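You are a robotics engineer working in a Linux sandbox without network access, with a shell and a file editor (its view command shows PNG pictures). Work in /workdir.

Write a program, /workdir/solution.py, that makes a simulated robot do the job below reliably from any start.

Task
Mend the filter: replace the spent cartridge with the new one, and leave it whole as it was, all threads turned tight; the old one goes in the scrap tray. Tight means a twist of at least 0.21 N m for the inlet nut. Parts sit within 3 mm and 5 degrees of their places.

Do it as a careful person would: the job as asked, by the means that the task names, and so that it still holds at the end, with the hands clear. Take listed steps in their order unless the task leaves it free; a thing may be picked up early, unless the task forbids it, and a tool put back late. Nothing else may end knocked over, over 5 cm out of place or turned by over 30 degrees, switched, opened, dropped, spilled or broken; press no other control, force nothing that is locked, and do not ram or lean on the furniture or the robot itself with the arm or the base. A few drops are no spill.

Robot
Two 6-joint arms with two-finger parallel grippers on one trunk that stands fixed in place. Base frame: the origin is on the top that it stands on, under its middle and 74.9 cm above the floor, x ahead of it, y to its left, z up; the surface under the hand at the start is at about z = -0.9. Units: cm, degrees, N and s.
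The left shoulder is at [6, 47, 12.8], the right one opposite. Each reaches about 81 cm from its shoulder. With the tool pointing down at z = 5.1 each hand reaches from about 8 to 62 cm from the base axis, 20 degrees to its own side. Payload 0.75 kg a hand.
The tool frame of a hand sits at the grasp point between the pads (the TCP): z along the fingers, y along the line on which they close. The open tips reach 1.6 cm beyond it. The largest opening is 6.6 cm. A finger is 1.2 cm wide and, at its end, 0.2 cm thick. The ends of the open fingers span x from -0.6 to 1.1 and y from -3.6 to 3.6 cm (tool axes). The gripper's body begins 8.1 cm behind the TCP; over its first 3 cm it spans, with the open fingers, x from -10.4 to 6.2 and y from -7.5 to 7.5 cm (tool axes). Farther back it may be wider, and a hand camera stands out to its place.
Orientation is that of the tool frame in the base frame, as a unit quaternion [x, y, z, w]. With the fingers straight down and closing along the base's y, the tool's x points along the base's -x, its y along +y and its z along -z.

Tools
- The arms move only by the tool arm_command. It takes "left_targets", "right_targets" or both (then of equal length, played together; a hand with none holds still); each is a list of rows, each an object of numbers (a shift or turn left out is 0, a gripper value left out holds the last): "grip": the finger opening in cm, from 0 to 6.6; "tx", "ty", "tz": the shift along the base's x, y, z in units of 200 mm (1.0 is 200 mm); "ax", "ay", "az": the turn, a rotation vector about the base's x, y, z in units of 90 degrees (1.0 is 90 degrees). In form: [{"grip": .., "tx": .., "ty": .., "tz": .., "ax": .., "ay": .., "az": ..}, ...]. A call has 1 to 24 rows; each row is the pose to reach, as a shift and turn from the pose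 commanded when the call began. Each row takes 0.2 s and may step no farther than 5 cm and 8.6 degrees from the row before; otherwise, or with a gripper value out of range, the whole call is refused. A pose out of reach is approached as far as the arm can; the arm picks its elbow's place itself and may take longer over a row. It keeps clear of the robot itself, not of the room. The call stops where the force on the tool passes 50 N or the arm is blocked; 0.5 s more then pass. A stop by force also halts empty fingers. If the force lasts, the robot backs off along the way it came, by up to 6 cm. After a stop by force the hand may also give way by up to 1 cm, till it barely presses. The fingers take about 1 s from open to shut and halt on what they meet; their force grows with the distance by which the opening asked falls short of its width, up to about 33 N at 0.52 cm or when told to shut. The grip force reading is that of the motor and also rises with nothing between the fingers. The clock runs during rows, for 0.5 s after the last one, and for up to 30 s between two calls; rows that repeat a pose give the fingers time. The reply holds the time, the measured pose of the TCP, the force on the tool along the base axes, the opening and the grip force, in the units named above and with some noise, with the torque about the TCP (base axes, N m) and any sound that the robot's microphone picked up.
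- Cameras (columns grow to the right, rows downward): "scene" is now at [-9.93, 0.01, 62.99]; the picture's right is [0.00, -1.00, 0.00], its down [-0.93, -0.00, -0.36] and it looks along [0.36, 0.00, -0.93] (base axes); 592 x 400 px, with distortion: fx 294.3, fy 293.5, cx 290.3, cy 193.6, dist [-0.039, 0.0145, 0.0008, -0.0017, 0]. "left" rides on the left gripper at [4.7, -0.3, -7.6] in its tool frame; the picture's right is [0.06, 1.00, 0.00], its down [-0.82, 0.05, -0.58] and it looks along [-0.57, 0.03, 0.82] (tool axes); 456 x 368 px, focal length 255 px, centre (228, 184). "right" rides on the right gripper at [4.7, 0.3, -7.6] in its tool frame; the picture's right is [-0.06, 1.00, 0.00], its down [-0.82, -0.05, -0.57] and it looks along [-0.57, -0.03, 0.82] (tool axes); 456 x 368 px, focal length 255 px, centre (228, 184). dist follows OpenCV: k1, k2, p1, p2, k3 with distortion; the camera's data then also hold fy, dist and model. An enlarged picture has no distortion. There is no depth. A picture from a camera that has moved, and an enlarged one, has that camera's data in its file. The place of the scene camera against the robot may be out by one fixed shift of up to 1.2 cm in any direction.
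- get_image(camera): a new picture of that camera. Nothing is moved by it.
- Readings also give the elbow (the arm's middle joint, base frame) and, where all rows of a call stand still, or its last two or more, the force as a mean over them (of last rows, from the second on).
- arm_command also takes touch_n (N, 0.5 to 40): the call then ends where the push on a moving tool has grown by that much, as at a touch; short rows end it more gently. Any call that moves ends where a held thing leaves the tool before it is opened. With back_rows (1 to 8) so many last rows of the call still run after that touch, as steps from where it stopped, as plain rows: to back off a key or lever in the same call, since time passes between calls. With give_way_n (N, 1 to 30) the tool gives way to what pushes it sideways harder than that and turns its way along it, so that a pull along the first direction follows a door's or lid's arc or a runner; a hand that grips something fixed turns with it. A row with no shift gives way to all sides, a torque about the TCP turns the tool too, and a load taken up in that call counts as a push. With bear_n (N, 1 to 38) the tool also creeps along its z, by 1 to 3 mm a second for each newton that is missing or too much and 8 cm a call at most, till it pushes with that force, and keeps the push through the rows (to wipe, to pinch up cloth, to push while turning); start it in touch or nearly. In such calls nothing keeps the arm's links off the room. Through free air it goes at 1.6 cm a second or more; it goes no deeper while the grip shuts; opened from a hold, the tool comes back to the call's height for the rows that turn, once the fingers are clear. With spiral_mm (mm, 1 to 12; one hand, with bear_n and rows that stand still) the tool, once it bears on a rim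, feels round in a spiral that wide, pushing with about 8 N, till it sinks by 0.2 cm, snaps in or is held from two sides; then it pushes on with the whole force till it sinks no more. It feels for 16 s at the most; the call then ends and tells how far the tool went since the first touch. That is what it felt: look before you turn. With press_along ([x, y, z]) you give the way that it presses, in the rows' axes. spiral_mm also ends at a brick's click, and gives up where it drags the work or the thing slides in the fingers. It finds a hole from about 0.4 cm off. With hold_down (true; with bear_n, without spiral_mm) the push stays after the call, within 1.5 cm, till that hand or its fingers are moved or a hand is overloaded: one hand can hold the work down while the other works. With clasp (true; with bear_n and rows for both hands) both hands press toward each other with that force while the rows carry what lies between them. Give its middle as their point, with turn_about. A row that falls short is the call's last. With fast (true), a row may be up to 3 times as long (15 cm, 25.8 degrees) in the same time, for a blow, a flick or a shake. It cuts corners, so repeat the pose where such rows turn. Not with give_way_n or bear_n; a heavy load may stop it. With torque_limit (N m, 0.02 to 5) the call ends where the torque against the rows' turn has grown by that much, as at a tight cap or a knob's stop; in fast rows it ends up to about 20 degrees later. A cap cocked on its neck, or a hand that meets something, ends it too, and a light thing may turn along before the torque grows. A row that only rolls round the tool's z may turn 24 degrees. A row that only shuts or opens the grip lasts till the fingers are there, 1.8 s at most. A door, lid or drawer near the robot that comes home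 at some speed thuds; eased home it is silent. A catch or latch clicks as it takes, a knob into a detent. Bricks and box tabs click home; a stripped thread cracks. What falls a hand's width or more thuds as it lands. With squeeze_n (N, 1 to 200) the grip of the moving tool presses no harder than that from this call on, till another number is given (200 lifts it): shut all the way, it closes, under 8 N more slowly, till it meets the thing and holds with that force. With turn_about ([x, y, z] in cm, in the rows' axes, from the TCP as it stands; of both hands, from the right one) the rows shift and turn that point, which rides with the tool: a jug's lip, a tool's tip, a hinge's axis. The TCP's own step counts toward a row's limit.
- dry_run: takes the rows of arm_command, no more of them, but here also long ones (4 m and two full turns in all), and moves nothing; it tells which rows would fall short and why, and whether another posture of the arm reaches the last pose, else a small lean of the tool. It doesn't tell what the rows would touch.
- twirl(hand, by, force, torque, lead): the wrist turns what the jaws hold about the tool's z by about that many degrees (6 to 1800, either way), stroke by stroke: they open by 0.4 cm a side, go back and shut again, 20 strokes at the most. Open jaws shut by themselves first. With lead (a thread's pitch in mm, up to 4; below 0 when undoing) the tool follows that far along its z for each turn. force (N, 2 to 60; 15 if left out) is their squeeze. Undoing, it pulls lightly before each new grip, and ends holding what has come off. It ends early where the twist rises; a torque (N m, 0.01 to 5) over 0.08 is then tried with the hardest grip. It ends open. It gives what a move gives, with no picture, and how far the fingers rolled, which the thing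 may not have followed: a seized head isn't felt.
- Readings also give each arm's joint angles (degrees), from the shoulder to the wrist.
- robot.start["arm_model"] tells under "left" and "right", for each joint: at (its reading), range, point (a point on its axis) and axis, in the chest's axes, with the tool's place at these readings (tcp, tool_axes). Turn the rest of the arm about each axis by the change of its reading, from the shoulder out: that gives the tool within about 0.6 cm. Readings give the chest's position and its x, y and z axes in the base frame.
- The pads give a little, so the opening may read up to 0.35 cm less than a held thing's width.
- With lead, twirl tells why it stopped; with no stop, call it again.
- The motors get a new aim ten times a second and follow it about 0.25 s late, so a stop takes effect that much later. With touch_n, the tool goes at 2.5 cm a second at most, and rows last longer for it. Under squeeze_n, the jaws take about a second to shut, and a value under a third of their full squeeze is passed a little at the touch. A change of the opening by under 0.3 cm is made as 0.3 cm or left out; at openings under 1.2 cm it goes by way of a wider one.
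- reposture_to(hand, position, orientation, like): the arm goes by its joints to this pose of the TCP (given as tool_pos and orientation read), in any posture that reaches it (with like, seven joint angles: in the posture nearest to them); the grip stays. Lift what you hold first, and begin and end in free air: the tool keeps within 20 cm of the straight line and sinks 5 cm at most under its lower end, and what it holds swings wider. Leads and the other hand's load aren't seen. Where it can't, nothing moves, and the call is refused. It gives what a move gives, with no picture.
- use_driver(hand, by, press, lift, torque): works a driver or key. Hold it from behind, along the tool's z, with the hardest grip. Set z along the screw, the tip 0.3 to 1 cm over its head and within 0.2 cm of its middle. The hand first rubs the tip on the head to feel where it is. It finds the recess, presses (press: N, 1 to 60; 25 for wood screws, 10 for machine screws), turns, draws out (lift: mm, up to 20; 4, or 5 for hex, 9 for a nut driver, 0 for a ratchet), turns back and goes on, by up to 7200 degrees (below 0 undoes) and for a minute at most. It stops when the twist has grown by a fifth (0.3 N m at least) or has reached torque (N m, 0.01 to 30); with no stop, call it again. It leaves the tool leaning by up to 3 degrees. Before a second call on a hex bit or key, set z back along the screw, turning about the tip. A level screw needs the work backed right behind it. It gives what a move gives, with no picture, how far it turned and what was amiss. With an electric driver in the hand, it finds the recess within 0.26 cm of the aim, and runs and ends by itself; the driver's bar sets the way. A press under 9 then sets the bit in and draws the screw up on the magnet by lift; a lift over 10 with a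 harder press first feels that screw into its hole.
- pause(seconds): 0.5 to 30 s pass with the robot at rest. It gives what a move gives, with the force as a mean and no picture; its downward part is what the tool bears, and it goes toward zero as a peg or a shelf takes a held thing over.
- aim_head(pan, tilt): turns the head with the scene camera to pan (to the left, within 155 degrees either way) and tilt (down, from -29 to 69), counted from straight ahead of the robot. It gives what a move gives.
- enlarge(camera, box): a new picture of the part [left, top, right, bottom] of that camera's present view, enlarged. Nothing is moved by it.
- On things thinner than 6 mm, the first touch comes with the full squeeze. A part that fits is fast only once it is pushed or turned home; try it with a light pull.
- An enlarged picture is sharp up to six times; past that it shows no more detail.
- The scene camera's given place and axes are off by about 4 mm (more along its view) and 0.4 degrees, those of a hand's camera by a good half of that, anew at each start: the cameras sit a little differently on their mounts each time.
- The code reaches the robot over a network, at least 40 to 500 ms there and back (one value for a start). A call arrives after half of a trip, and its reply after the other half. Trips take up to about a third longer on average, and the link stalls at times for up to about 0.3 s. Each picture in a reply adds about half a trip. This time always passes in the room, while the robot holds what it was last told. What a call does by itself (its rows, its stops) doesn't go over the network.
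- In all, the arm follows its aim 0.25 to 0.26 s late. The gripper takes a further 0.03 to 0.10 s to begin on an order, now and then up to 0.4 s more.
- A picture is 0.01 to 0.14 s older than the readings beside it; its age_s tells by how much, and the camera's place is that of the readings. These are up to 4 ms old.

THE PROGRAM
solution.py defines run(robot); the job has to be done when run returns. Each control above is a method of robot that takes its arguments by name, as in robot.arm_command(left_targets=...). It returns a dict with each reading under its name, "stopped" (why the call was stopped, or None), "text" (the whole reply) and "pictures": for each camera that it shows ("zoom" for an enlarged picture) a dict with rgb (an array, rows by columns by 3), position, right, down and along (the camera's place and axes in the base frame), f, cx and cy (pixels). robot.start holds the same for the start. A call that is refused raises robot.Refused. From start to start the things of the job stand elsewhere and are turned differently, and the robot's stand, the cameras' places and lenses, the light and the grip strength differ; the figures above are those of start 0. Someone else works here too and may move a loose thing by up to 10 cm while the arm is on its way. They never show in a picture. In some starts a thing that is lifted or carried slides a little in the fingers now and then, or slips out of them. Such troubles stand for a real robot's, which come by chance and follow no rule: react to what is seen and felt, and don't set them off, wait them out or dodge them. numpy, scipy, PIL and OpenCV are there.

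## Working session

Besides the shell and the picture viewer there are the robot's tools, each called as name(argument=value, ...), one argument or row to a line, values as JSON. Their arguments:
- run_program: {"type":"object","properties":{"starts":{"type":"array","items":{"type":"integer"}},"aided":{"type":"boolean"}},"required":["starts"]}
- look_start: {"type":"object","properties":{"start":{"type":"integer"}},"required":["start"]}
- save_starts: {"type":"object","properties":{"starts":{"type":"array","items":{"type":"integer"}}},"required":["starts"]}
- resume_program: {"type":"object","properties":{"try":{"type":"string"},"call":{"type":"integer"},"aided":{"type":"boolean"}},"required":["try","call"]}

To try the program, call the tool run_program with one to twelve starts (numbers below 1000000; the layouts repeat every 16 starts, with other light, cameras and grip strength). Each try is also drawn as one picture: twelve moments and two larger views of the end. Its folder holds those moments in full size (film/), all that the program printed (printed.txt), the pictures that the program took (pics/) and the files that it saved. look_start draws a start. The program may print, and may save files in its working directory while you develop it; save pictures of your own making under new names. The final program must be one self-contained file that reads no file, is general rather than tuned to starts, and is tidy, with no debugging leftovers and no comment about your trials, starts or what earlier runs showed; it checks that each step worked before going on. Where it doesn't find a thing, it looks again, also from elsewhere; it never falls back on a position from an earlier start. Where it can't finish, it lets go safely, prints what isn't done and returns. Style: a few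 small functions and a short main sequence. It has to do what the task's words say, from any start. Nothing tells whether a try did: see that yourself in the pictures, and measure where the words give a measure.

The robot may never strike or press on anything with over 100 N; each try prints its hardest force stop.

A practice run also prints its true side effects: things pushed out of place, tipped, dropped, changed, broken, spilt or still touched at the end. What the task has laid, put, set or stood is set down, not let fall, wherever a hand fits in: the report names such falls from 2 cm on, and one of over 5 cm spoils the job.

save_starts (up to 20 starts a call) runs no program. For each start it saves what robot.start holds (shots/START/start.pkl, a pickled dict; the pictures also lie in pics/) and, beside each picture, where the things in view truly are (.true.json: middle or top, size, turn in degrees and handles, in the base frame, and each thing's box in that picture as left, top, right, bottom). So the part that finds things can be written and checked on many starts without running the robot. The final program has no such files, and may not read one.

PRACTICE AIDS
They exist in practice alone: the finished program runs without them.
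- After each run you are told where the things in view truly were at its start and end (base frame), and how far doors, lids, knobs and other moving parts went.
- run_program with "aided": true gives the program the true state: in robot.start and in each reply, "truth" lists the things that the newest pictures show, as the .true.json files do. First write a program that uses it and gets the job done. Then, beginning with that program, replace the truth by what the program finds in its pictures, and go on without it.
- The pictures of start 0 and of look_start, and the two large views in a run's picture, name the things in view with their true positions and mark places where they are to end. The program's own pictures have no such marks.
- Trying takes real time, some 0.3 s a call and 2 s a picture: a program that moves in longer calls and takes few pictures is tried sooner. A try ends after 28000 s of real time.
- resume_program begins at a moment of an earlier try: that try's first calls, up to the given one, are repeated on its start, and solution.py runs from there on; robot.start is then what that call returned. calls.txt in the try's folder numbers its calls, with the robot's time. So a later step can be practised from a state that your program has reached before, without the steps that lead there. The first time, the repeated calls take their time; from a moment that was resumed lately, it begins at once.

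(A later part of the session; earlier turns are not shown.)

```bash
cd /workdir/dev; ls; cat build.sh final.sh; cat x_split.py; cat g_job.py
```

```text
a_base.py
b_arm.py
brief.sh
build.sh
c_pic.py
cal.pkl
calls.py
cum.py
d_rim.py
devlog.py
e1.py
e2.py
e3.py
e4.py
e5.py
e6.py
e_scene.py
ed.py
f_room.py
fal.py
final.sh
final_v1.py
fit1.py
fits.py
g_job.py
keep.py
keep1
kin.py
lay.pkl
lay.py
lf.py
lib0.py
mast.py
mont.py
nq.sh
nv.sh
obs.pkl
off.py
old_b_arm.txt
old_g_job.txt
paper.py
proj.py
rel.py
rng.sh
sfm.py
sfm_007_start0.pkl
sfm_007_start11.pkl
sfm_007_start16.pkl
sfm_007_start2.pkl
slips.py
t1.py
t10.py
t11.py
t12.py
t13.py
t14.py
t15.py
t16.py
t17.py
t18.py
t19.py
t2.py
t20.py
t21.py
t22.py
t3.py
t4.py
t5.py
t6.py
t7.py
t8.py
t9.py
tr.py
x_lay.py
x_nut.py
x_scene.py
x_split.py
cd /workdir/dev && cat a_base.py b_arm.py c_pic.py d_rim.py e_scene.py f_room.py g_job.py devlog.py "$@" > ../solution.py && python3 -m py_compile ../solution.py && rm -rf ../__pycache__
# the finished program: the parts without the notes
cd /workdir/dev && cat a_base.py b_arm.py c_pic.py d_rim.py e_scene.py f_room.py g_job.py | grep -v '^ *note(' | python3 -c "import sys;print(sys.stdin.read().rstrip())" > ../solution.py && python3 -m py_compile ../solution.py && rm -rf ../__pycache__ && grep -c note ../solution.py; wc -l ../solution.py

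# experiment: the pile loses its cup. mode by the start's light: 0 stays on the rod, 1 stays on the table (seen at the lift), 2 on the table (seen at the rod)
_close=Job.close_on; _lih=Job.look_in_hand
def close_on(self,arm,part,axis=UP):
    if not hasattr(self,'mode'):
        self.mode=int(self.robot.start['pictures']['scene']['rgb'].sum())%3; self.done=False; self.skip=0; print('mode',self.mode)
    if part is self.pile and not self.done and self.room.on_rod(part.top)==(self.mode==0):
        self.done=True
        place,R=arm.frame(); held=(part.top-place)@R, axis@R; pose=arm.pose
        arm.move(pose+2.6*RISE,pose+1.95*RISE); arm.settle(0.15); arm.grip(0); arm.held=held
        self.skip=self.mode!=1; note('HACK',self.mode)
        return
    _close(self,arm,part,axis)
def look_in_hand(self,arm):
    if getattr(self,'skip',0):
        self.skip=0; return 0
    return _lih(self,arm)
Job.close_on=close_on; Job.look_in_hand=look_in_hand
# ---------------------------------------------------------------- the job

# The parts' shapes as circles (radius, height); their common scale is measured.
SPIGOT = [(0.99, -0.075), (0.913, 0), (0.67, 0), (0.595, -0.075)]      # the nut from above
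BORE = [(1.45, 0), (0.55, 0)]                                          # and from below
DOME = [(0.62, 0), (2.5, -0.53), (2.53, -8.9)]                         # the housing from above
MOUTH = [(2.53, 0), (2.3, 0), (2.5, -8.4)]                             # and from below
DISC = [(2.1, -0.05), (1.85, 0), (0.87, 0), (0.6, 0)]                  # the face of a ring or a cartridge
PILE, CUP, DRUM = (DISC + [(2.1, -height)] for height in (3.9, 1.9, 3.55))
ROD = 13.9       # height of the filter's rod over the table
SEEN = 0.45      # the least score of a part's circles in a picture that shows it
TIGHT = 0.45     # N m of twist for the nut, as read with the wrist's friction
SPREAD = np.array([1.0, 0.4, 0.4, 2.5, 2.5, 2.5, 0.2, 0.2, 0.2, 0.2, 0.2, 0.2])   # of an arm's errors
ASIDE, TRAY, FILTER = "set aside", "put in the scrap tray", "fitted to the filter"


class Job:
    """The steps of the job, and what is known about the things."""

    def __init__(self, robot):
        self.robot, self.random = robot, np.random.default_rng(0)
        self.arms = [Arm(robot, "left"), Arm(robot, "right")]
        self.nut = Part("inlet nut", SPIGOT, BORE, 1.5, 2.42, 15.35, 0.45, 0.35, colour=yellowness)
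        self.housing = Part("housing", DOME, MOUTH, 2.53, 8.9, 12.85, 1.7, 1.2)
        self.pile = Part("pile of rings", PILE, PILE, 2.1, 3.9, 12.2, 1.8, 0.35)
        self.cup = Part("bead cup", CUP, CUP, 2.1, 1.9, 10.2, -0.1, 0.35)      # the lowest ring of the pile
        self.spent = Part("spent cartridge", DRUM, DRUM, 2.1, 3.55, 8.3, 0.9, None, (0, 12, 24))
        self.new = Part("new cartridge", DRUM, DRUM, 2.1, 3.55, 8.3, 0.9, 0.8, (0, 12, 24), blueness)
        self.room = Room([self.nut, self.housing, self.pile, self.spent, self.new])
        self.shift = np.zeros(3)      # of the scene camera from its given place
        self.worker = None            # the arm that works on the filter

    # ---- finding things

    def scene(self, pan=0):
        """A picture of the scene camera, with the hands out of its way."""
        self.clear_away()
        self.robot.aim_head(pan=pan, tilt=69)
        return Picture(self.robot.get_image(camera="scene")["pictures"]["scene"], shift=self.shift)

    def sightings(self, near):
        """Pictures from more and more places: from the head first, then from the hands over this place."""
        for pan in (0, 60, -60):
            yield self.scene(pan)
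        for arm in sorted(self.arms, key=lambda arm: not arm.calibrated) if self.worker else []:
            self.clear_away()
            for pose in self.views(arm, np.r_[near[:2], self.room.table + 13], 4):
                self.go(arm, pose)
                yield Picture(self.robot.get_image(camera=arm.name)["pictures"][arm.name], arm)

    def seek(self, name, near, find):
        """Looks from one place after another till a picture shows the thing."""
        if not any(find(picture) for picture in self.sightings(near)):
            raise Trouble(f"the {name} is nowhere to be seen")

    def spot(self, picture, part, height):
        """The part's top as this picture's camera sees it: where it was, near there, or where its colour is."""
        room, guesses = self.room, []
        if part.top is not None:
            guesses += [(part.top, 1.2), (np.r_[part.top[:2], height], 11)]
        if part.colour:
            pixels = peaks(cv2.GaussianBlur(part.colour(picture.rgb), (0, 0), 4), 3)
            guesses += [(guess, 2.5) for guess in picture.points(pixels, height)] if len(pixels) else []
        others = [other.top for other in room.parts if other is not part and other.top is not None]
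        others += [] if room.rod is None else [np.r_[room.rod[:2], room.table + 5]]
        for guess, reach in guesses:
            zoom = picture.enlarge(self.robot, guess[None], reach + 3.5)
            alike = [top for top in others if not (room.on_rod(top) and room.on_rod(guess))]
            top, _, quality = fit_rims(zoom, part.rims, guess, reach, 0.045 * norm(guess - zoom.place), ignore=alike)
            note("spot", part.name, reach, top, top - guess, quality)
            if guess is part.top and quality > SEEN:
                return top
            apart = not self.worker or room.distance(picture.level(top, height), [part, "tray"]) > -0.5
            if apart and quality > 1.5 * SEEN:
                return top
        return None

    def locate(self, picture, part):
        """Updates the part's place if the picture shows it elsewhere; tells whether it shows it at all."""
        height = self.room.table + part.height
        top = self.spot(picture, part, height)
        if top is None:
            return False
        if self.room.on_rod(top):
            part.top = np.r_[self.room.rod[:2], max(top[2], part.seat[2])]
        elif part.top is None or norm(picture.level(top, part.top[2]) - part.top) > 0.9:
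            part.top = picture.level(top, height)
            note("LOCATED", part.name, part.top)
        return True

    def locate_tray(self, picture):
        tray = find_tray(picture, self.room.table)
        self.room.tray = tray or self.room.tray
        return tray is not None

    def survey(self):
        """Finds the tray and the loose parts anew; gives the picture."""
        scene = self.scene()
        self.locate_tray(scene)
        for part in self.room.parts:
            if not self.room.on_rod(part.top) and all(arm.load is not part for arm in self.arms):
                self.locate(scene, part)
        return scene

    def chart(self, nut_top, scale):
        """Sets out the room from the place and the size of the nut on the whole filter."""
        room, scene = self.room, self.scene()
        for part in room.parts:
            part.resize(scale)
        room.table = nut_top[2] - self.nut.level
        room.rod = np.r_[nut_top[:2], room.table + ROD * scale]
        for part in room.parts:
            part.seat = np.r_[nut_top[:2], room.table + part.level]
            part.top = None if part is self.new else part.seat
        room.leaflet, room.bare = find_leaflet(scene, room.table), bare_table(scene, room.table)
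        self.locate_tray(scene)
        note("chart", scale, self.shift, room.table, room.tray and room.tray[0])

    def locate_filter(self, scene):
        """Finds the filter by its nut, and calibrates the nearer arm and the scene camera on it."""
        nut, height = self.nut, self.room.table + self.nut.level
        seen = self.spot(scene, nut, height)
        if seen is None:
            return False
        self.chart(scene.level(seen, height), nut.scale)
        arm = min(self.arms, key=lambda arm: norm(arm.shoulder - seen))
        try:
            scale = self.calibrate(arm, nut, 0.8)
        except Missed:
            return False
        self.worker, self.shift = arm, nut.top - scene.place - (seen - scene.place) * scale / nut.scale
        self.chart(nut.top, scale)
        return True

    def views(self, arm, point, count, least_tilt=-18):
        """Free poses, as unlike as can be and the farthest first, from which the hand camera sees the point."""
        views = self.random.uniform([-3, -1.5, 4, -100, least_tilt, -16], [0, 1.5, 11, 100, 36, 16], (1500, 6))
        poses = np.column_stack([np.tile(point, (len(views), 1)), views[:, 3:]])
        poses[:, :3] -= (arm.axes_at(poses) @ views[:, :3, None])[..., 0]
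        gap = self.room.clearance(arm, poses)
        free = gap > np.clip(np.sort(gap)[-100], 1, 3)
        note("views", free.sum(), np.sort(gap)[-100])
        if free.sum() < count:
            return []
        marks, poses = views[free] * [3, 3, 4, 0.3, 1, 1], poses[free]
        chosen = [np.argmin(norm(marks - [0, 0, 44, 0, 0, 0]))]
        while len(chosen) < count:
            chosen.append(norm(marks[:, None] - marks[chosen]).min(1).argmax())
        return poses[chosen[:1] + sorted(chosen[1:], key=lambda index: -marks[index, 2])]

    def calibrate(self, arm, part, doubt):
        """Finds the arm's errors and the part's place from many views of its top; gives the part's scale."""
        guess, values, pictures, seen = part.top, np.r_[arm.errors, part.top, part.scale], [], []

        def measure(picture, reach):
            top, _, quality = fit_rims(picture, part.model[0] * values[15], values[12:15], reach, reach)
            note("view", top - values[12:15], quality)
            return (top - picture.place) @ picture.axes / values[15], quality

        def misses(values):
            for picture in pictures:
                picture.calibrate(values[:12])
            thought = np.array([(values[12:15] - picture.place) @ picture.axes for picture in pictures])
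            scales = norm(thought) / norm(np.array(seen))
            grown = (guess[2] - self.room.table) * (values[15] / part.scale - 1) * UP
            return np.r_[(thought / scales[:, None] - seen).ravel() / 0.015, (scales / values[15] - 1) / 0.005,
                         values[:12] / SPREAD, (values[12:15] - guess - grown) / doubt,
                         (values[15] - part.scale) / 0.04]

        for number, pose in enumerate(self.views(arm, guess, 12)):
            if number > 2 * len(pictures) + 1:
                break
            self.go(arm, pose)
            reach = 3.2 if len(pictures) < 4 else 1.5
            picture = arm.snap(part.ends(values[12:15]), part.rims[:, 0].max() + reach)
            sight, quality = measure(picture, reach)
            if quality > SEEN:
                pictures.append(picture)
                seen.append(sight)
                values = least_squares(misses, values, loss="soft_l1", f_scale=3).x
                arm.adopt(values[:12])
        if len(pictures) >= 8:
            seen[:] = [measure(picture, 0.4)[0] for picture in pictures]
            values = least_squares(misses, values, loss="cauchy", f_scale=3).x
            note("calibrate", arm.name, values, "\n   ", norm(misses(values)[:3 * len(seen)].reshape(-1, 3)))
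            if np.sort(norm(misses(values)[:3 * len(seen)].reshape(-1, 3)))[7] < 4:
                arm.adopt(values[:12])
                part.top, arm.calibrated = values[12:15], True
                return values[15]
        arm.adopt(np.zeros(12))
        raise Missed(f"the views of the {part.name} do not agree")

    def look(self, arm, part, reach=1.2, depth=0.8):
        """Finds the part's top with the hand camera."""
        picture = arm.snap(part.ends(part.top), part.rims[:, 0].max() + reach + 0.3)
        top, _, quality = fit_rims(picture, part.rims, part.top, reach, depth)
        note("look", part.name, top, top - part.top, quality)
        if quality < SEEN:
            raise Missed(f"the {part.name} is not where it was")
        part.top = top

    def look_in_hand(self, arm):
        """Finds how the held part sits in the fingers; tells how far it has slid out since the last look."""
        part, (place, R) = arm.load, arm.frame()
        top, axis = arm.held_top(), R @ arm.held[1]
        picture = arm.snap(part.ends(top, axis), part.rims[:, 0].max() + 1.2)
        fits = [fit_rims(picture, part.rims, top - slide * axis, reach, 1.5 * reach, tilt, axis)
                for slide, reach, tilt in ((0, 0.7, 6), (1.4, 1.2, 12))]
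        now, axis_now, quality = max(fits, key=lambda fit: fit[2])
        note("in hand", part.name, (now - top) @ R, np.degrees((axis_now - axis) @ R), quality, rim_scores(picture, edge_field(picture), part.rims[-1:], now[None], axis_now[None], 72), arm.width)
        if quality < SEEN:
            return np.inf
        arm.held = (now - place) @ R, axis_now @ R
        return (top - now) @ axis

    # ---- taking and putting

    def go(self, arm, pose, *onward):
        """Takes the hand on a free way to the pose, and straight on through any further poses."""
        arm.move(*self.room.route(arm, pose), *onward, step=2 if arm.load else 3)

    def clear_away(self, but=None):
        for arm in self.arms:
            if arm is not but and norm(arm.pose[:3] - arm.home[:3]) > 5:
                self.go(arm, arm.home)

    def sweep(self, arm, pose, skip):
        """The widest range of rolls that is free at this pose."""
        rolls = np.arange(-150, 151, 10.0)
        poses = np.tile(pose, (len(rolls), 1))
        poses[:, 3] = rolls
        gap = self.room.clearance(arm, poses, skip, 5)
        short, long = (ndimage.minimum_filter1d(gap, count, mode="constant").max() for count in (5, 12))
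        labels, _ = ndimage.label(gap >= min(short, np.clip(long, 1.5, 2.7)))
        free = rolls[labels == 1 + np.bincount(labels)[1:].argmax()]
< truncated lines 335-415 >
...e.scale)
        if abs(missing - cup.height) < 0.6:
            pile.rims[-1, 1] += cup.height
            pile.height, pile.depth = pile.height - cup.height, cup.depth
            cup.origin, cup.seat = pile.origin - pile.height * UP, pile.seat - pile.height * UP
            self.room.parts.append(cup)
            raise Missed(f"the {pile.name} has lost the {cup.name}")
        if missing > 1:
            raise Trouble("a ring of the pile is lost")

    def thread(self, arm, roll, deep):
        """Lowers the held part over the rod till its top rests this deep, feeling round where it catches."""
        part, rod = arm.load, self.room.rod
        back = (arm.shoulder - rod) * [1, 1, 0]
        self.go(arm, arm.pose_for(rod + 4 * back / norm(back) + (part.height + 2.5) * UP, roll))
        if self.look_in_hand(arm) > (part.slack if part is self.pile else part.height):
            self.empty_hands()
            raise Missed(f"the {part.name} does not sit right in the fingers")
        meets = self.pile.top[2] if part is self.housing else rod[2]
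        pose = arm.pose_for(np.r_[rod[:2], meets + part.height + 1.2], roll)
        arm.move(arm.pose_for(rod + (part.height + 2) * UP, roll), pose, step=1)
        arm.settle()
        tries = 0
        while tries < 20 and arm.lower(arm.pose_for(part.seat, roll)[2] - 1):
            note("thread", part.name, arm.where() - pose, arm.held_top()[2] - deep)
            if tries % 4 == 1:
                self.look_in_hand(arm)
                pose = arm.pose_for(np.r_[rod[:2], arm.held_top()[2] + 0.6], roll)
            if arm.held_top()[2] < deep:
                return
            if not tries or arm.height() < pose[2] - 1.1:
                pose, tries = np.r_[pose[:2], arm.height() + 0.6, pose[3:]], 0
            tries += 1
            arm.move(arm.pose + 0.5 * RISE, free=False)
            beside = pose + np.r_[spiral(tries), 0, 0, 0]
            arm.move(beside + 0.2 * RISE, beside - 0.1 * RISE, free=False)
        raise Missed(f"the {part.name} does not go down to its place")

    def fit(self, arm, roll):
        """Puts the held part in its place in the filter."""
        part, room = arm.load, self.room
        if part is self.nut:
            end, roll = self.sweep(arm, arm.pose_for(part.seat, 0), room.around(part.seat))
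            self.thread(arm, roll, room.rod[2] + part.height + 0.8)
            self.engage(arm, roll)
            self.screw(arm, roll, end)
        else:
            self.thread(arm, roll, part.seat[2] + 0.45)
        self.release(arm, part)
        note("seated", part.name, part.top - part.seat)
        if part.top[2] > part.seat[2] + 0.3:
            raise Missed(f"the {part.name} stands too high in the filter")
        if part is self.pile and (part.top - part.seat)[2] < (self.new.top - self.new.seat)[2] - 0.55:
            raise Trouble("a ring of the pile is lost")

    # ---- a part that has fallen

    def find_fallen(self, part, before):
        """Top and axis of the part, from close looks at whatever is new on the table; None if it is not there."""
        room = self.room
        for place in newcomers(before, self.scene(), room.table + part.radius)[:3]:
            foot = place - part.radius * UP
            arm = min(self.arms, key=lambda arm: (not arm.calibrated, norm(arm.shoulder - place)))
            if room.distance(place, [part, "tray"]) > -1:
                guess, part.top = part.top, foot + part.height * UP
                for pose in self.views(arm, place, 12, 12):
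                    self.go(arm, pose)
                    top, axis, quality = fit_fallen(arm.snap(place[None], part.height / 2 + 4), part, foot)
                    note("fallen", part.name, place, top, axis, quality)
                    if quality > 2 * SEEN:
                        return top, axis
                part.top = guess
        return None

    def turns(self, part, top, axis):
        """Ways to give a fallen part a quarter turn, or to lay it where there is room for that, with their costs."""
        room = self.room
        middle, yaw = top - (part.depth + 0.9) * axis, np.degrees(np.arctan2(axis[1], axis[0]))
        spots, crowding = room.spots(part)
        for arm in (arm for arm in self.arms if arm.calibrated):
            for side, first, last in ((180, 50, -40), (0, -40, 50), (180, 0, 50), (0, 0, -40)):
                roll = (yaw + side - arm.heading(middle) + 180) % 360 - 180
                place = middle - 1.2 * arm.axes_at(np.r_[middle, roll, first, 0])[:, 2]
                picks, cost = room.holds(arm, part, [place + part.depth * UP], [first], [roll])
                puts, costs = room.holds(arm, part, spots, [last])
                costs = cost[0] + costs[0] + crowding + 50 * (first == 0)
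                put = puts[0, costs.argmin()] * [1, 1, 1, 1, first != 0, 1]
                rest = part.height - part.depth - 0.9 if first and axis[2] > -0.7 else part.radius
                put[2] = room.table + rest + 1.2 * np.cos(np.radians(put[4]))
                yield costs.min(), arm, picks[0, 0], put, top, axis

    def stand_up(self, part, top, axis):
        """Takes a fallen part with a slanted hand, and sets it down with the hand slanted the other way."""
        if axis[2] > 0.7 or part is self.spent and self.room.in_tray(top):
            part.top = top
            return
        options = list(self.turns(part, top, axis))
        if part in (self.new, self.spent):      # a cartridge is alike at both ends
            options += self.turns(part, top - part.height * axis, -axis)
        cost, arm, pick, put, top, axis = min(options, key=lambda option: option[0])
        note("plan turn", part.name, np.array([option[0] for option in options]), arm.name, pick, put)
        if cost == np.inf:
            raise Trouble(f"no hand can get at the fallen {part.name}")
        above = (part.height / 2 + 4) * RISE
        self.clear_away(but=arm)
        self.go(arm, pick + above)
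        arm.move(pick, step=1.5)
        arm.settle(0.15)
        part.top = top
        self.close_on(arm, part, axis)
        arm.load, part.top = part, None
        arm.move(pick + above, step=1)
        self.go(arm, put + above)
        arm.move(put + 1.5 * RISE, step=1.5)
        arm.lower(put[2] - 1)
        note("stood", arm.where() - put)
        self.release(arm, part)

    # ---- the nut

    def regrip(self, arm, roll):
        """Lets go of the nut, rolls back and takes it anew at the height where it now is."""
        nut = self.nut
        nut.top, arm.load = arm.held_top(), None
        arm.ease()
        arm.grip(2 * nut.radius + 1.4)
        arm.roll(roll, 22)
        self.look(arm, nut, 0.5, 0.6)
        arm.move(np.r_[self.room.rod[:2], nut.top[2] - nut.depth, roll, 0, 0])
        arm.settle()
        self.close_on(arm, nut)

    def unscrew(self, arm, start, end):
        """Undoes the nut stroke by stroke, till it follows a light pull."""
        arm.roll(start)
        for _ in range(int(4000 / (end - start))):
            arm.roll(end)
            if arm.pull():
                return
            self.regrip(arm, start)
        raise Missed("the nut does not come off")

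    def engage(self, arm, roll):
        """Turns the nut a little on the rod's tip, here and there, till the thread holds it against a light pull."""
        top = middle = np.r_[self.room.rod[:2], arm.held_top()[2]]
        for tries in range(16):
            self.nut.top, arm.load = top, None
            arm.move(arm.pose_for(top - 0.25 * UP, roll), arm.pose_for(top - 0.25 * UP, roll - 35), free=False)
            if not arm.pull():
                return
            note("NOT ENGAGED", tries)
            self.nut.top, arm.load, top = None, self.nut, middle + spiral(tries)
            self.look_in_hand(arm)
            arm.move(arm.pose_for(top + 0.8 * UP, roll))
            arm.settle()
            arm.lower(arm.pose[2] - 1.5)
            top[2] = arm.held_top()[2]
        raise Missed("the nut does not take the thread")

    def screw(self, arm, start, end):
        """Turns the nut down stroke by stroke, and then tight in small steps."""
        self.regrip(arm, start)
        for _ in range(int(4500 / (start - end))):
            arm.move(arm.pose - 0.25 * RISE, free=False)
            free = True
            while free and arm.pose[3] > end:
                free = arm.roll(max(end, arm.pose[3] - 115), 5, torque_limit=0.22) and arm.twist < 0.25
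                note("wind", arm.pose[3], arm.push, arm.twist)
            self.regrip(arm, start)
            twists = []
            while not free and len(twists) < 16 and max(twists, default=0) < TIGHT:
                arm.roll(arm.pose[3] - 2.5)
                twists.append(arm.twist)
            if twists and twists[-1] > 0.75 * TIGHT:
                note("tight", np.array(twists))
                return
        raise Missed("the nut does not get tight")

    # ---- planning

    def plan(self, part, goal):
        """The arm and its poses to take and to put the part, and whether that is the goal or a stop on the way."""
        room, options = self.room, []
        arms = self.arms if len(part.tilts) > 1 else [self.worker]
        spots, crowding = room.spots(part)
        stops = {arm: room.holds(arm, part, spots) for arm in arms}
        ends, onward = {}, np.maximum(norm(spots - self.worker.shoulder) - norm(room.rod - self.worker.shoulder), 0) / 4
        if goal != ASIDE:
            top = part.seat if goal == FILTER else room.tray[0] + part.height * UP
            ends = {arm: room.holds(arm, part, [top]) for arm in (arms if goal == TRAY else [self.worker])}
            onward = 5 + np.min([(stops[arm][1] + cost).min(0) for arm, (_, cost) in ends.items()], 0)
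        for arm in arms:
            picks, first = room.holds(arm, part, [part.top])
            choices = [(stops[arm][0], stops[arm][1] + crowding + onward, goal == ASIDE)]
            for puts, cost, final in choices + ([(*ends[arm], True)] if arm in ends else []):
                tilt, index = np.unravel_index((first + cost).argmin(), cost.shape)
                options.append(((first + cost).min(), arm, picks[tilt, 0], puts[tilt, index], final))
        best = min(options, key=lambda option: option[0])
        note("plan", part.name, np.array([option[0] for option in options]), best[1].name, *best[2:])
        if best[0] == np.inf:
            raise Trouble(f"no hand can get at the {part.name}")
        return best[1:]

    def back_off(self):
        """Raises the hands from where a step went amiss, and sees whether a part has left the fingers."""
        for arm in self.arms:
            part = arm.load
            if part and arm.width < 2 * part.radius - 1:
                top, arm.load = arm.held_top(), None
                part.top = part.seat if self.room.on_rod(top) else np.r_[top[:2], self.room.table + part.height]
            if arm.load:
                arm.move(arm.pose + max(self.room.rise(part, arm.held_top()), 0) * RISE, step=1)
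            elif norm(arm.pose[:3] - arm.home[:3]) > 5:
                arm.grip(OPEN)
                arm.draw_up(np.clip(arm.pose[2] + 4.5, self.room.headroom(arm.pose), self.nut.seat[2] + 3.5))

    def empty_hands(self):
        """Sets aside what the hands hold; the pile away from where it may have left a ring."""
        for arm in self.arms:
            if arm.load:
                spots, crowding = self.room.spots(arm.load, self.pile.origin if arm.load is self.pile else None)
                puts, cost = self.room.holds(arm, arm.load, spots)
                tilt = np.abs(np.array(arm.load.tilts) - arm.pose_for(spots[0], 0)[4]).argmin()
                self.set_down(arm, puts[tilt, (cost[tilt] + crowding).argmin()])

    def find(self, part, before):
        """Finds the part anew, and stands it up if it has fallen since the picture from before."""
        if self.locate(self.scene(), part):
            return
        fallen = self.find_fallen(part, before)
        if fallen:
            self.stand_up(part, *fallen)
        else:
            part.top = part.origin if part.top is None else part.top
            near = self.room.rod if part.top is None else part.top
            self.seek(part.name, near, lambda picture: self.locate(picture, part))

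    def arrived(self, part, goal):
        """Whether the part is at its goal without being carried there."""
        if goal == FILTER:
            return part is self.cup and self.room.on_rod(part.top)
        return self.room.in_tray(part.top) if goal == TRAY else not self.room.on_rod(part.top)

    def bring(self, part, goal, before=None):
        """Carries the part to its goal, and begins anew where that goes amiss."""
        miss = None
        for _ in range(10):
            try:
                if miss:
                    self.back_off()
                scene = self.survey()
                before = before or scene
                self.empty_hands()
                if part is self.pile and self.cup in self.room.parts:
                    self.bring(self.cup, goal, before)
                if miss or part.top is None:
                    self.find(part, before)
                if goal == TRAY and self.room.tray is None:
                    self.seek("scrap tray", -self.room.rod, self.locate_tray)
                if self.arrived(part, goal):
                    return
                miss = None
                arm, pick, put, final = self.plan(part, goal)
                self.take(arm, part, pick)
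                if final and goal == FILTER:
                    return self.fit(arm, put[3])
                self.set_down(arm, put)
                if final:
                    return
            except Missed as error:
                miss = error
                note("MISSED", miss)
        raise Trouble(miss or f"the {part.name} is out of reach")

    def give_up(self):
        """Sets down what the hands hold and takes them out of the way."""
        for step in (self.back_off, self.empty_hands, self.clear_away):
            try:
                step()
            except (Trouble, self.robot.Refused) as trouble:
                print(f"While letting go, {trouble}.")


def run(robot):
    """Takes the filter apart, swaps the cartridge and builds it up again; the last step checks the tray."""
    job = Job(robot)
    steps = [(job.nut, ASIDE), (job.housing, ASIDE), (job.pile, ASIDE), (job.spent, TRAY), (job.new, FILTER),
             (job.pile, FILTER), (job.housing, FILTER), (job.nut, FILTER), (job.spent, TRAY)]
    try:
        for arm in job.arms:
            arm.start_out()
        job.seek("filter", None, job.locate_filter)
        while steps:
            job.bring(*steps[0])
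            steps.pop(0)
        print("The filter is mended.")
    except (Trouble, robot.Refused) as trouble:
        left = "; ".join(f"{part.name} {goal}" for part, goal in steps[:-1] or steps)
        print(f"Stopped, as {trouble}. Not done: {left}.")
        job.give_up()
```

```bash
cd /workdir/dev; sed -n 205,300p g_job.py
```

```text
        top, axis = arm.held_top(), R @ arm.held[1]
        picture = arm.snap(part.ends(top, axis), part.rims[:, 0].max() + 1.2)
        fits = [fit_rims(picture, part.rims, top - slide * axis, reach, 1.5 * reach, tilt, axis)
                for slide, reach, tilt in ((0, 0.7, 6), (1.4, 1.2, 12))]
        now, axis_now, quality = max(fits, key=lambda fit: fit[2])
        note("in hand", part.name, (now - top) @ R, np.degrees((axis_now - axis) @ R), quality, rim_scores(picture, edge_field(picture), part.rims[-1:], now[None], axis_now[None], 72), arm.width)
        if quality < SEEN:
            return np.inf
        arm.held = (now - place) @ R, axis_now @ R
        return (top - now) @ axis

    # ---- taking and putting

    def go(self, arm, pose, *onward):
        """Takes the hand on a free way to the pose, and straight on through any further poses."""
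        arm.move(*self.room.route(arm, pose), *onward, step=2 if arm.load else 3)

    def clear_away(self, but=None):
        for arm in self.arms:
            if arm is not but and norm(arm.pose[:3] - arm.home[:3]) > 5:
                self.go(arm, arm.home)

    def sweep(self, arm, pose, skip):
        """The widest range of rolls that is free at this pose."""
        rolls = np.arange(-150, 151, 10.0)
        poses = np.tile(pose, (len(rolls), 1))
        poses[:, 3] = rolls
        gap = self.room.clearance(arm, poses, skip, 5)
        short, long = (ndimage.minimum_filter1d(gap, count, mode="constant").max() for count in (5, 12))
        labels, _ = ndimage.label(gap >= min(short, np.clip(long, 1.5, 2.7)))
        free = rolls[labels == 1 + np.bincount(labels)[1:].argmax()]
        note("sweep", free[0], free[-1], short, long)
        return free[0], free[-1]

    def close_on(self, arm, part, axis=UP):
        """Shuts the fingers and checks by their opening that they hold the part."""
        place, R = arm.frame()
        arm.grip(0)
        note("grasp", part.name, arm.where() - arm.pose, arm.width, 2 * part.radius)
        if abs(arm.width + 0.15 - 2 * part.radius) > 0.5:
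            raise Missed(f"the fingers did not close on the {part.name}")
        arm.held = (part.top - place) @ R, axis @ R

    def take(self, arm, part, pose):
        """Comes down on the part, takes it and lifts it free."""
        room = self.room
        self.clear_away(but=arm)
        if not arm.calibrated:
            self.calibrate(arm, part, 0.4)
        screwed = part is self.nut and room.on_rod(part.top)
        if screwed:
            start, end = self.sweep(arm, pose, room.around(part.top))
            pose[3] = start
        above = part.depth + TIP + 2.5
        self.go(arm, pose + max(above, room.headroom(pose) + TIP - pose[2]) * RISE, pose + above * RISE)
        self.look(arm, part)
        pose = np.r_[part.top - part.depth * UP, pose[3:]]
        if screwed and part.top[2] > part.seat[2] + 0.3:
            pose[3] += 25      # room to turn it in a little, as a nut may jam at the very end of its thread
        arm.move(pose + (above - 1) * RISE, pose, step=1.5)
        arm.settle(0.06 if screwed else 0.15)
        self.close_on(arm, part)
        if screwed:
            self.unscrew(arm, start, end)
        self.lift(arm, part)

    def lift(self, arm, part):
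        """Lifts the part a little and then free; puts it down again if it has slid in the fingers."""
        pose, part.origin = arm.pose, part.top
        arm.load, part.top = part, None
        arm.move(pose + 3 * RISE, step=0.6)
        if not part.slack or self.look_in_hand(arm) < part.slack:
            return arm.move(pose + self.room.rise(part, part.origin) * RISE, step=1)
        if part is self.pile and not self.room.on_rod(part.origin):
            arm.move(pose + 5 * RISE, step=1)
            self.empty_hands()
        else:
            arm.move(pose + 2.6 * RISE, free=False)
            arm.lower(pose[2])
            arm.grip(2 * part.radius + 1.4)
            arm.load, part.top = None, part.origin
        raise Missed(f"the {part.name} slid in the fingers")

    def release(self, arm, part):
        """Lets go, draws back and checks that the part stands there."""
        part.top, arm.load = arm.held_top(), None
        arm.grip(2 * part.radius + 1.4)
        arm.draw_up(part.top[2] + 2.5)
        arm.grip(OPEN)
        self.look(arm, part)
        arm.draw_up(self.room.headroom(arm.pose))

    def set_down(self, arm, put):
        """Stands the held part on the table or in the tray."""
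        part = arm.load
        top = put[:3] + part.depth * UP
```

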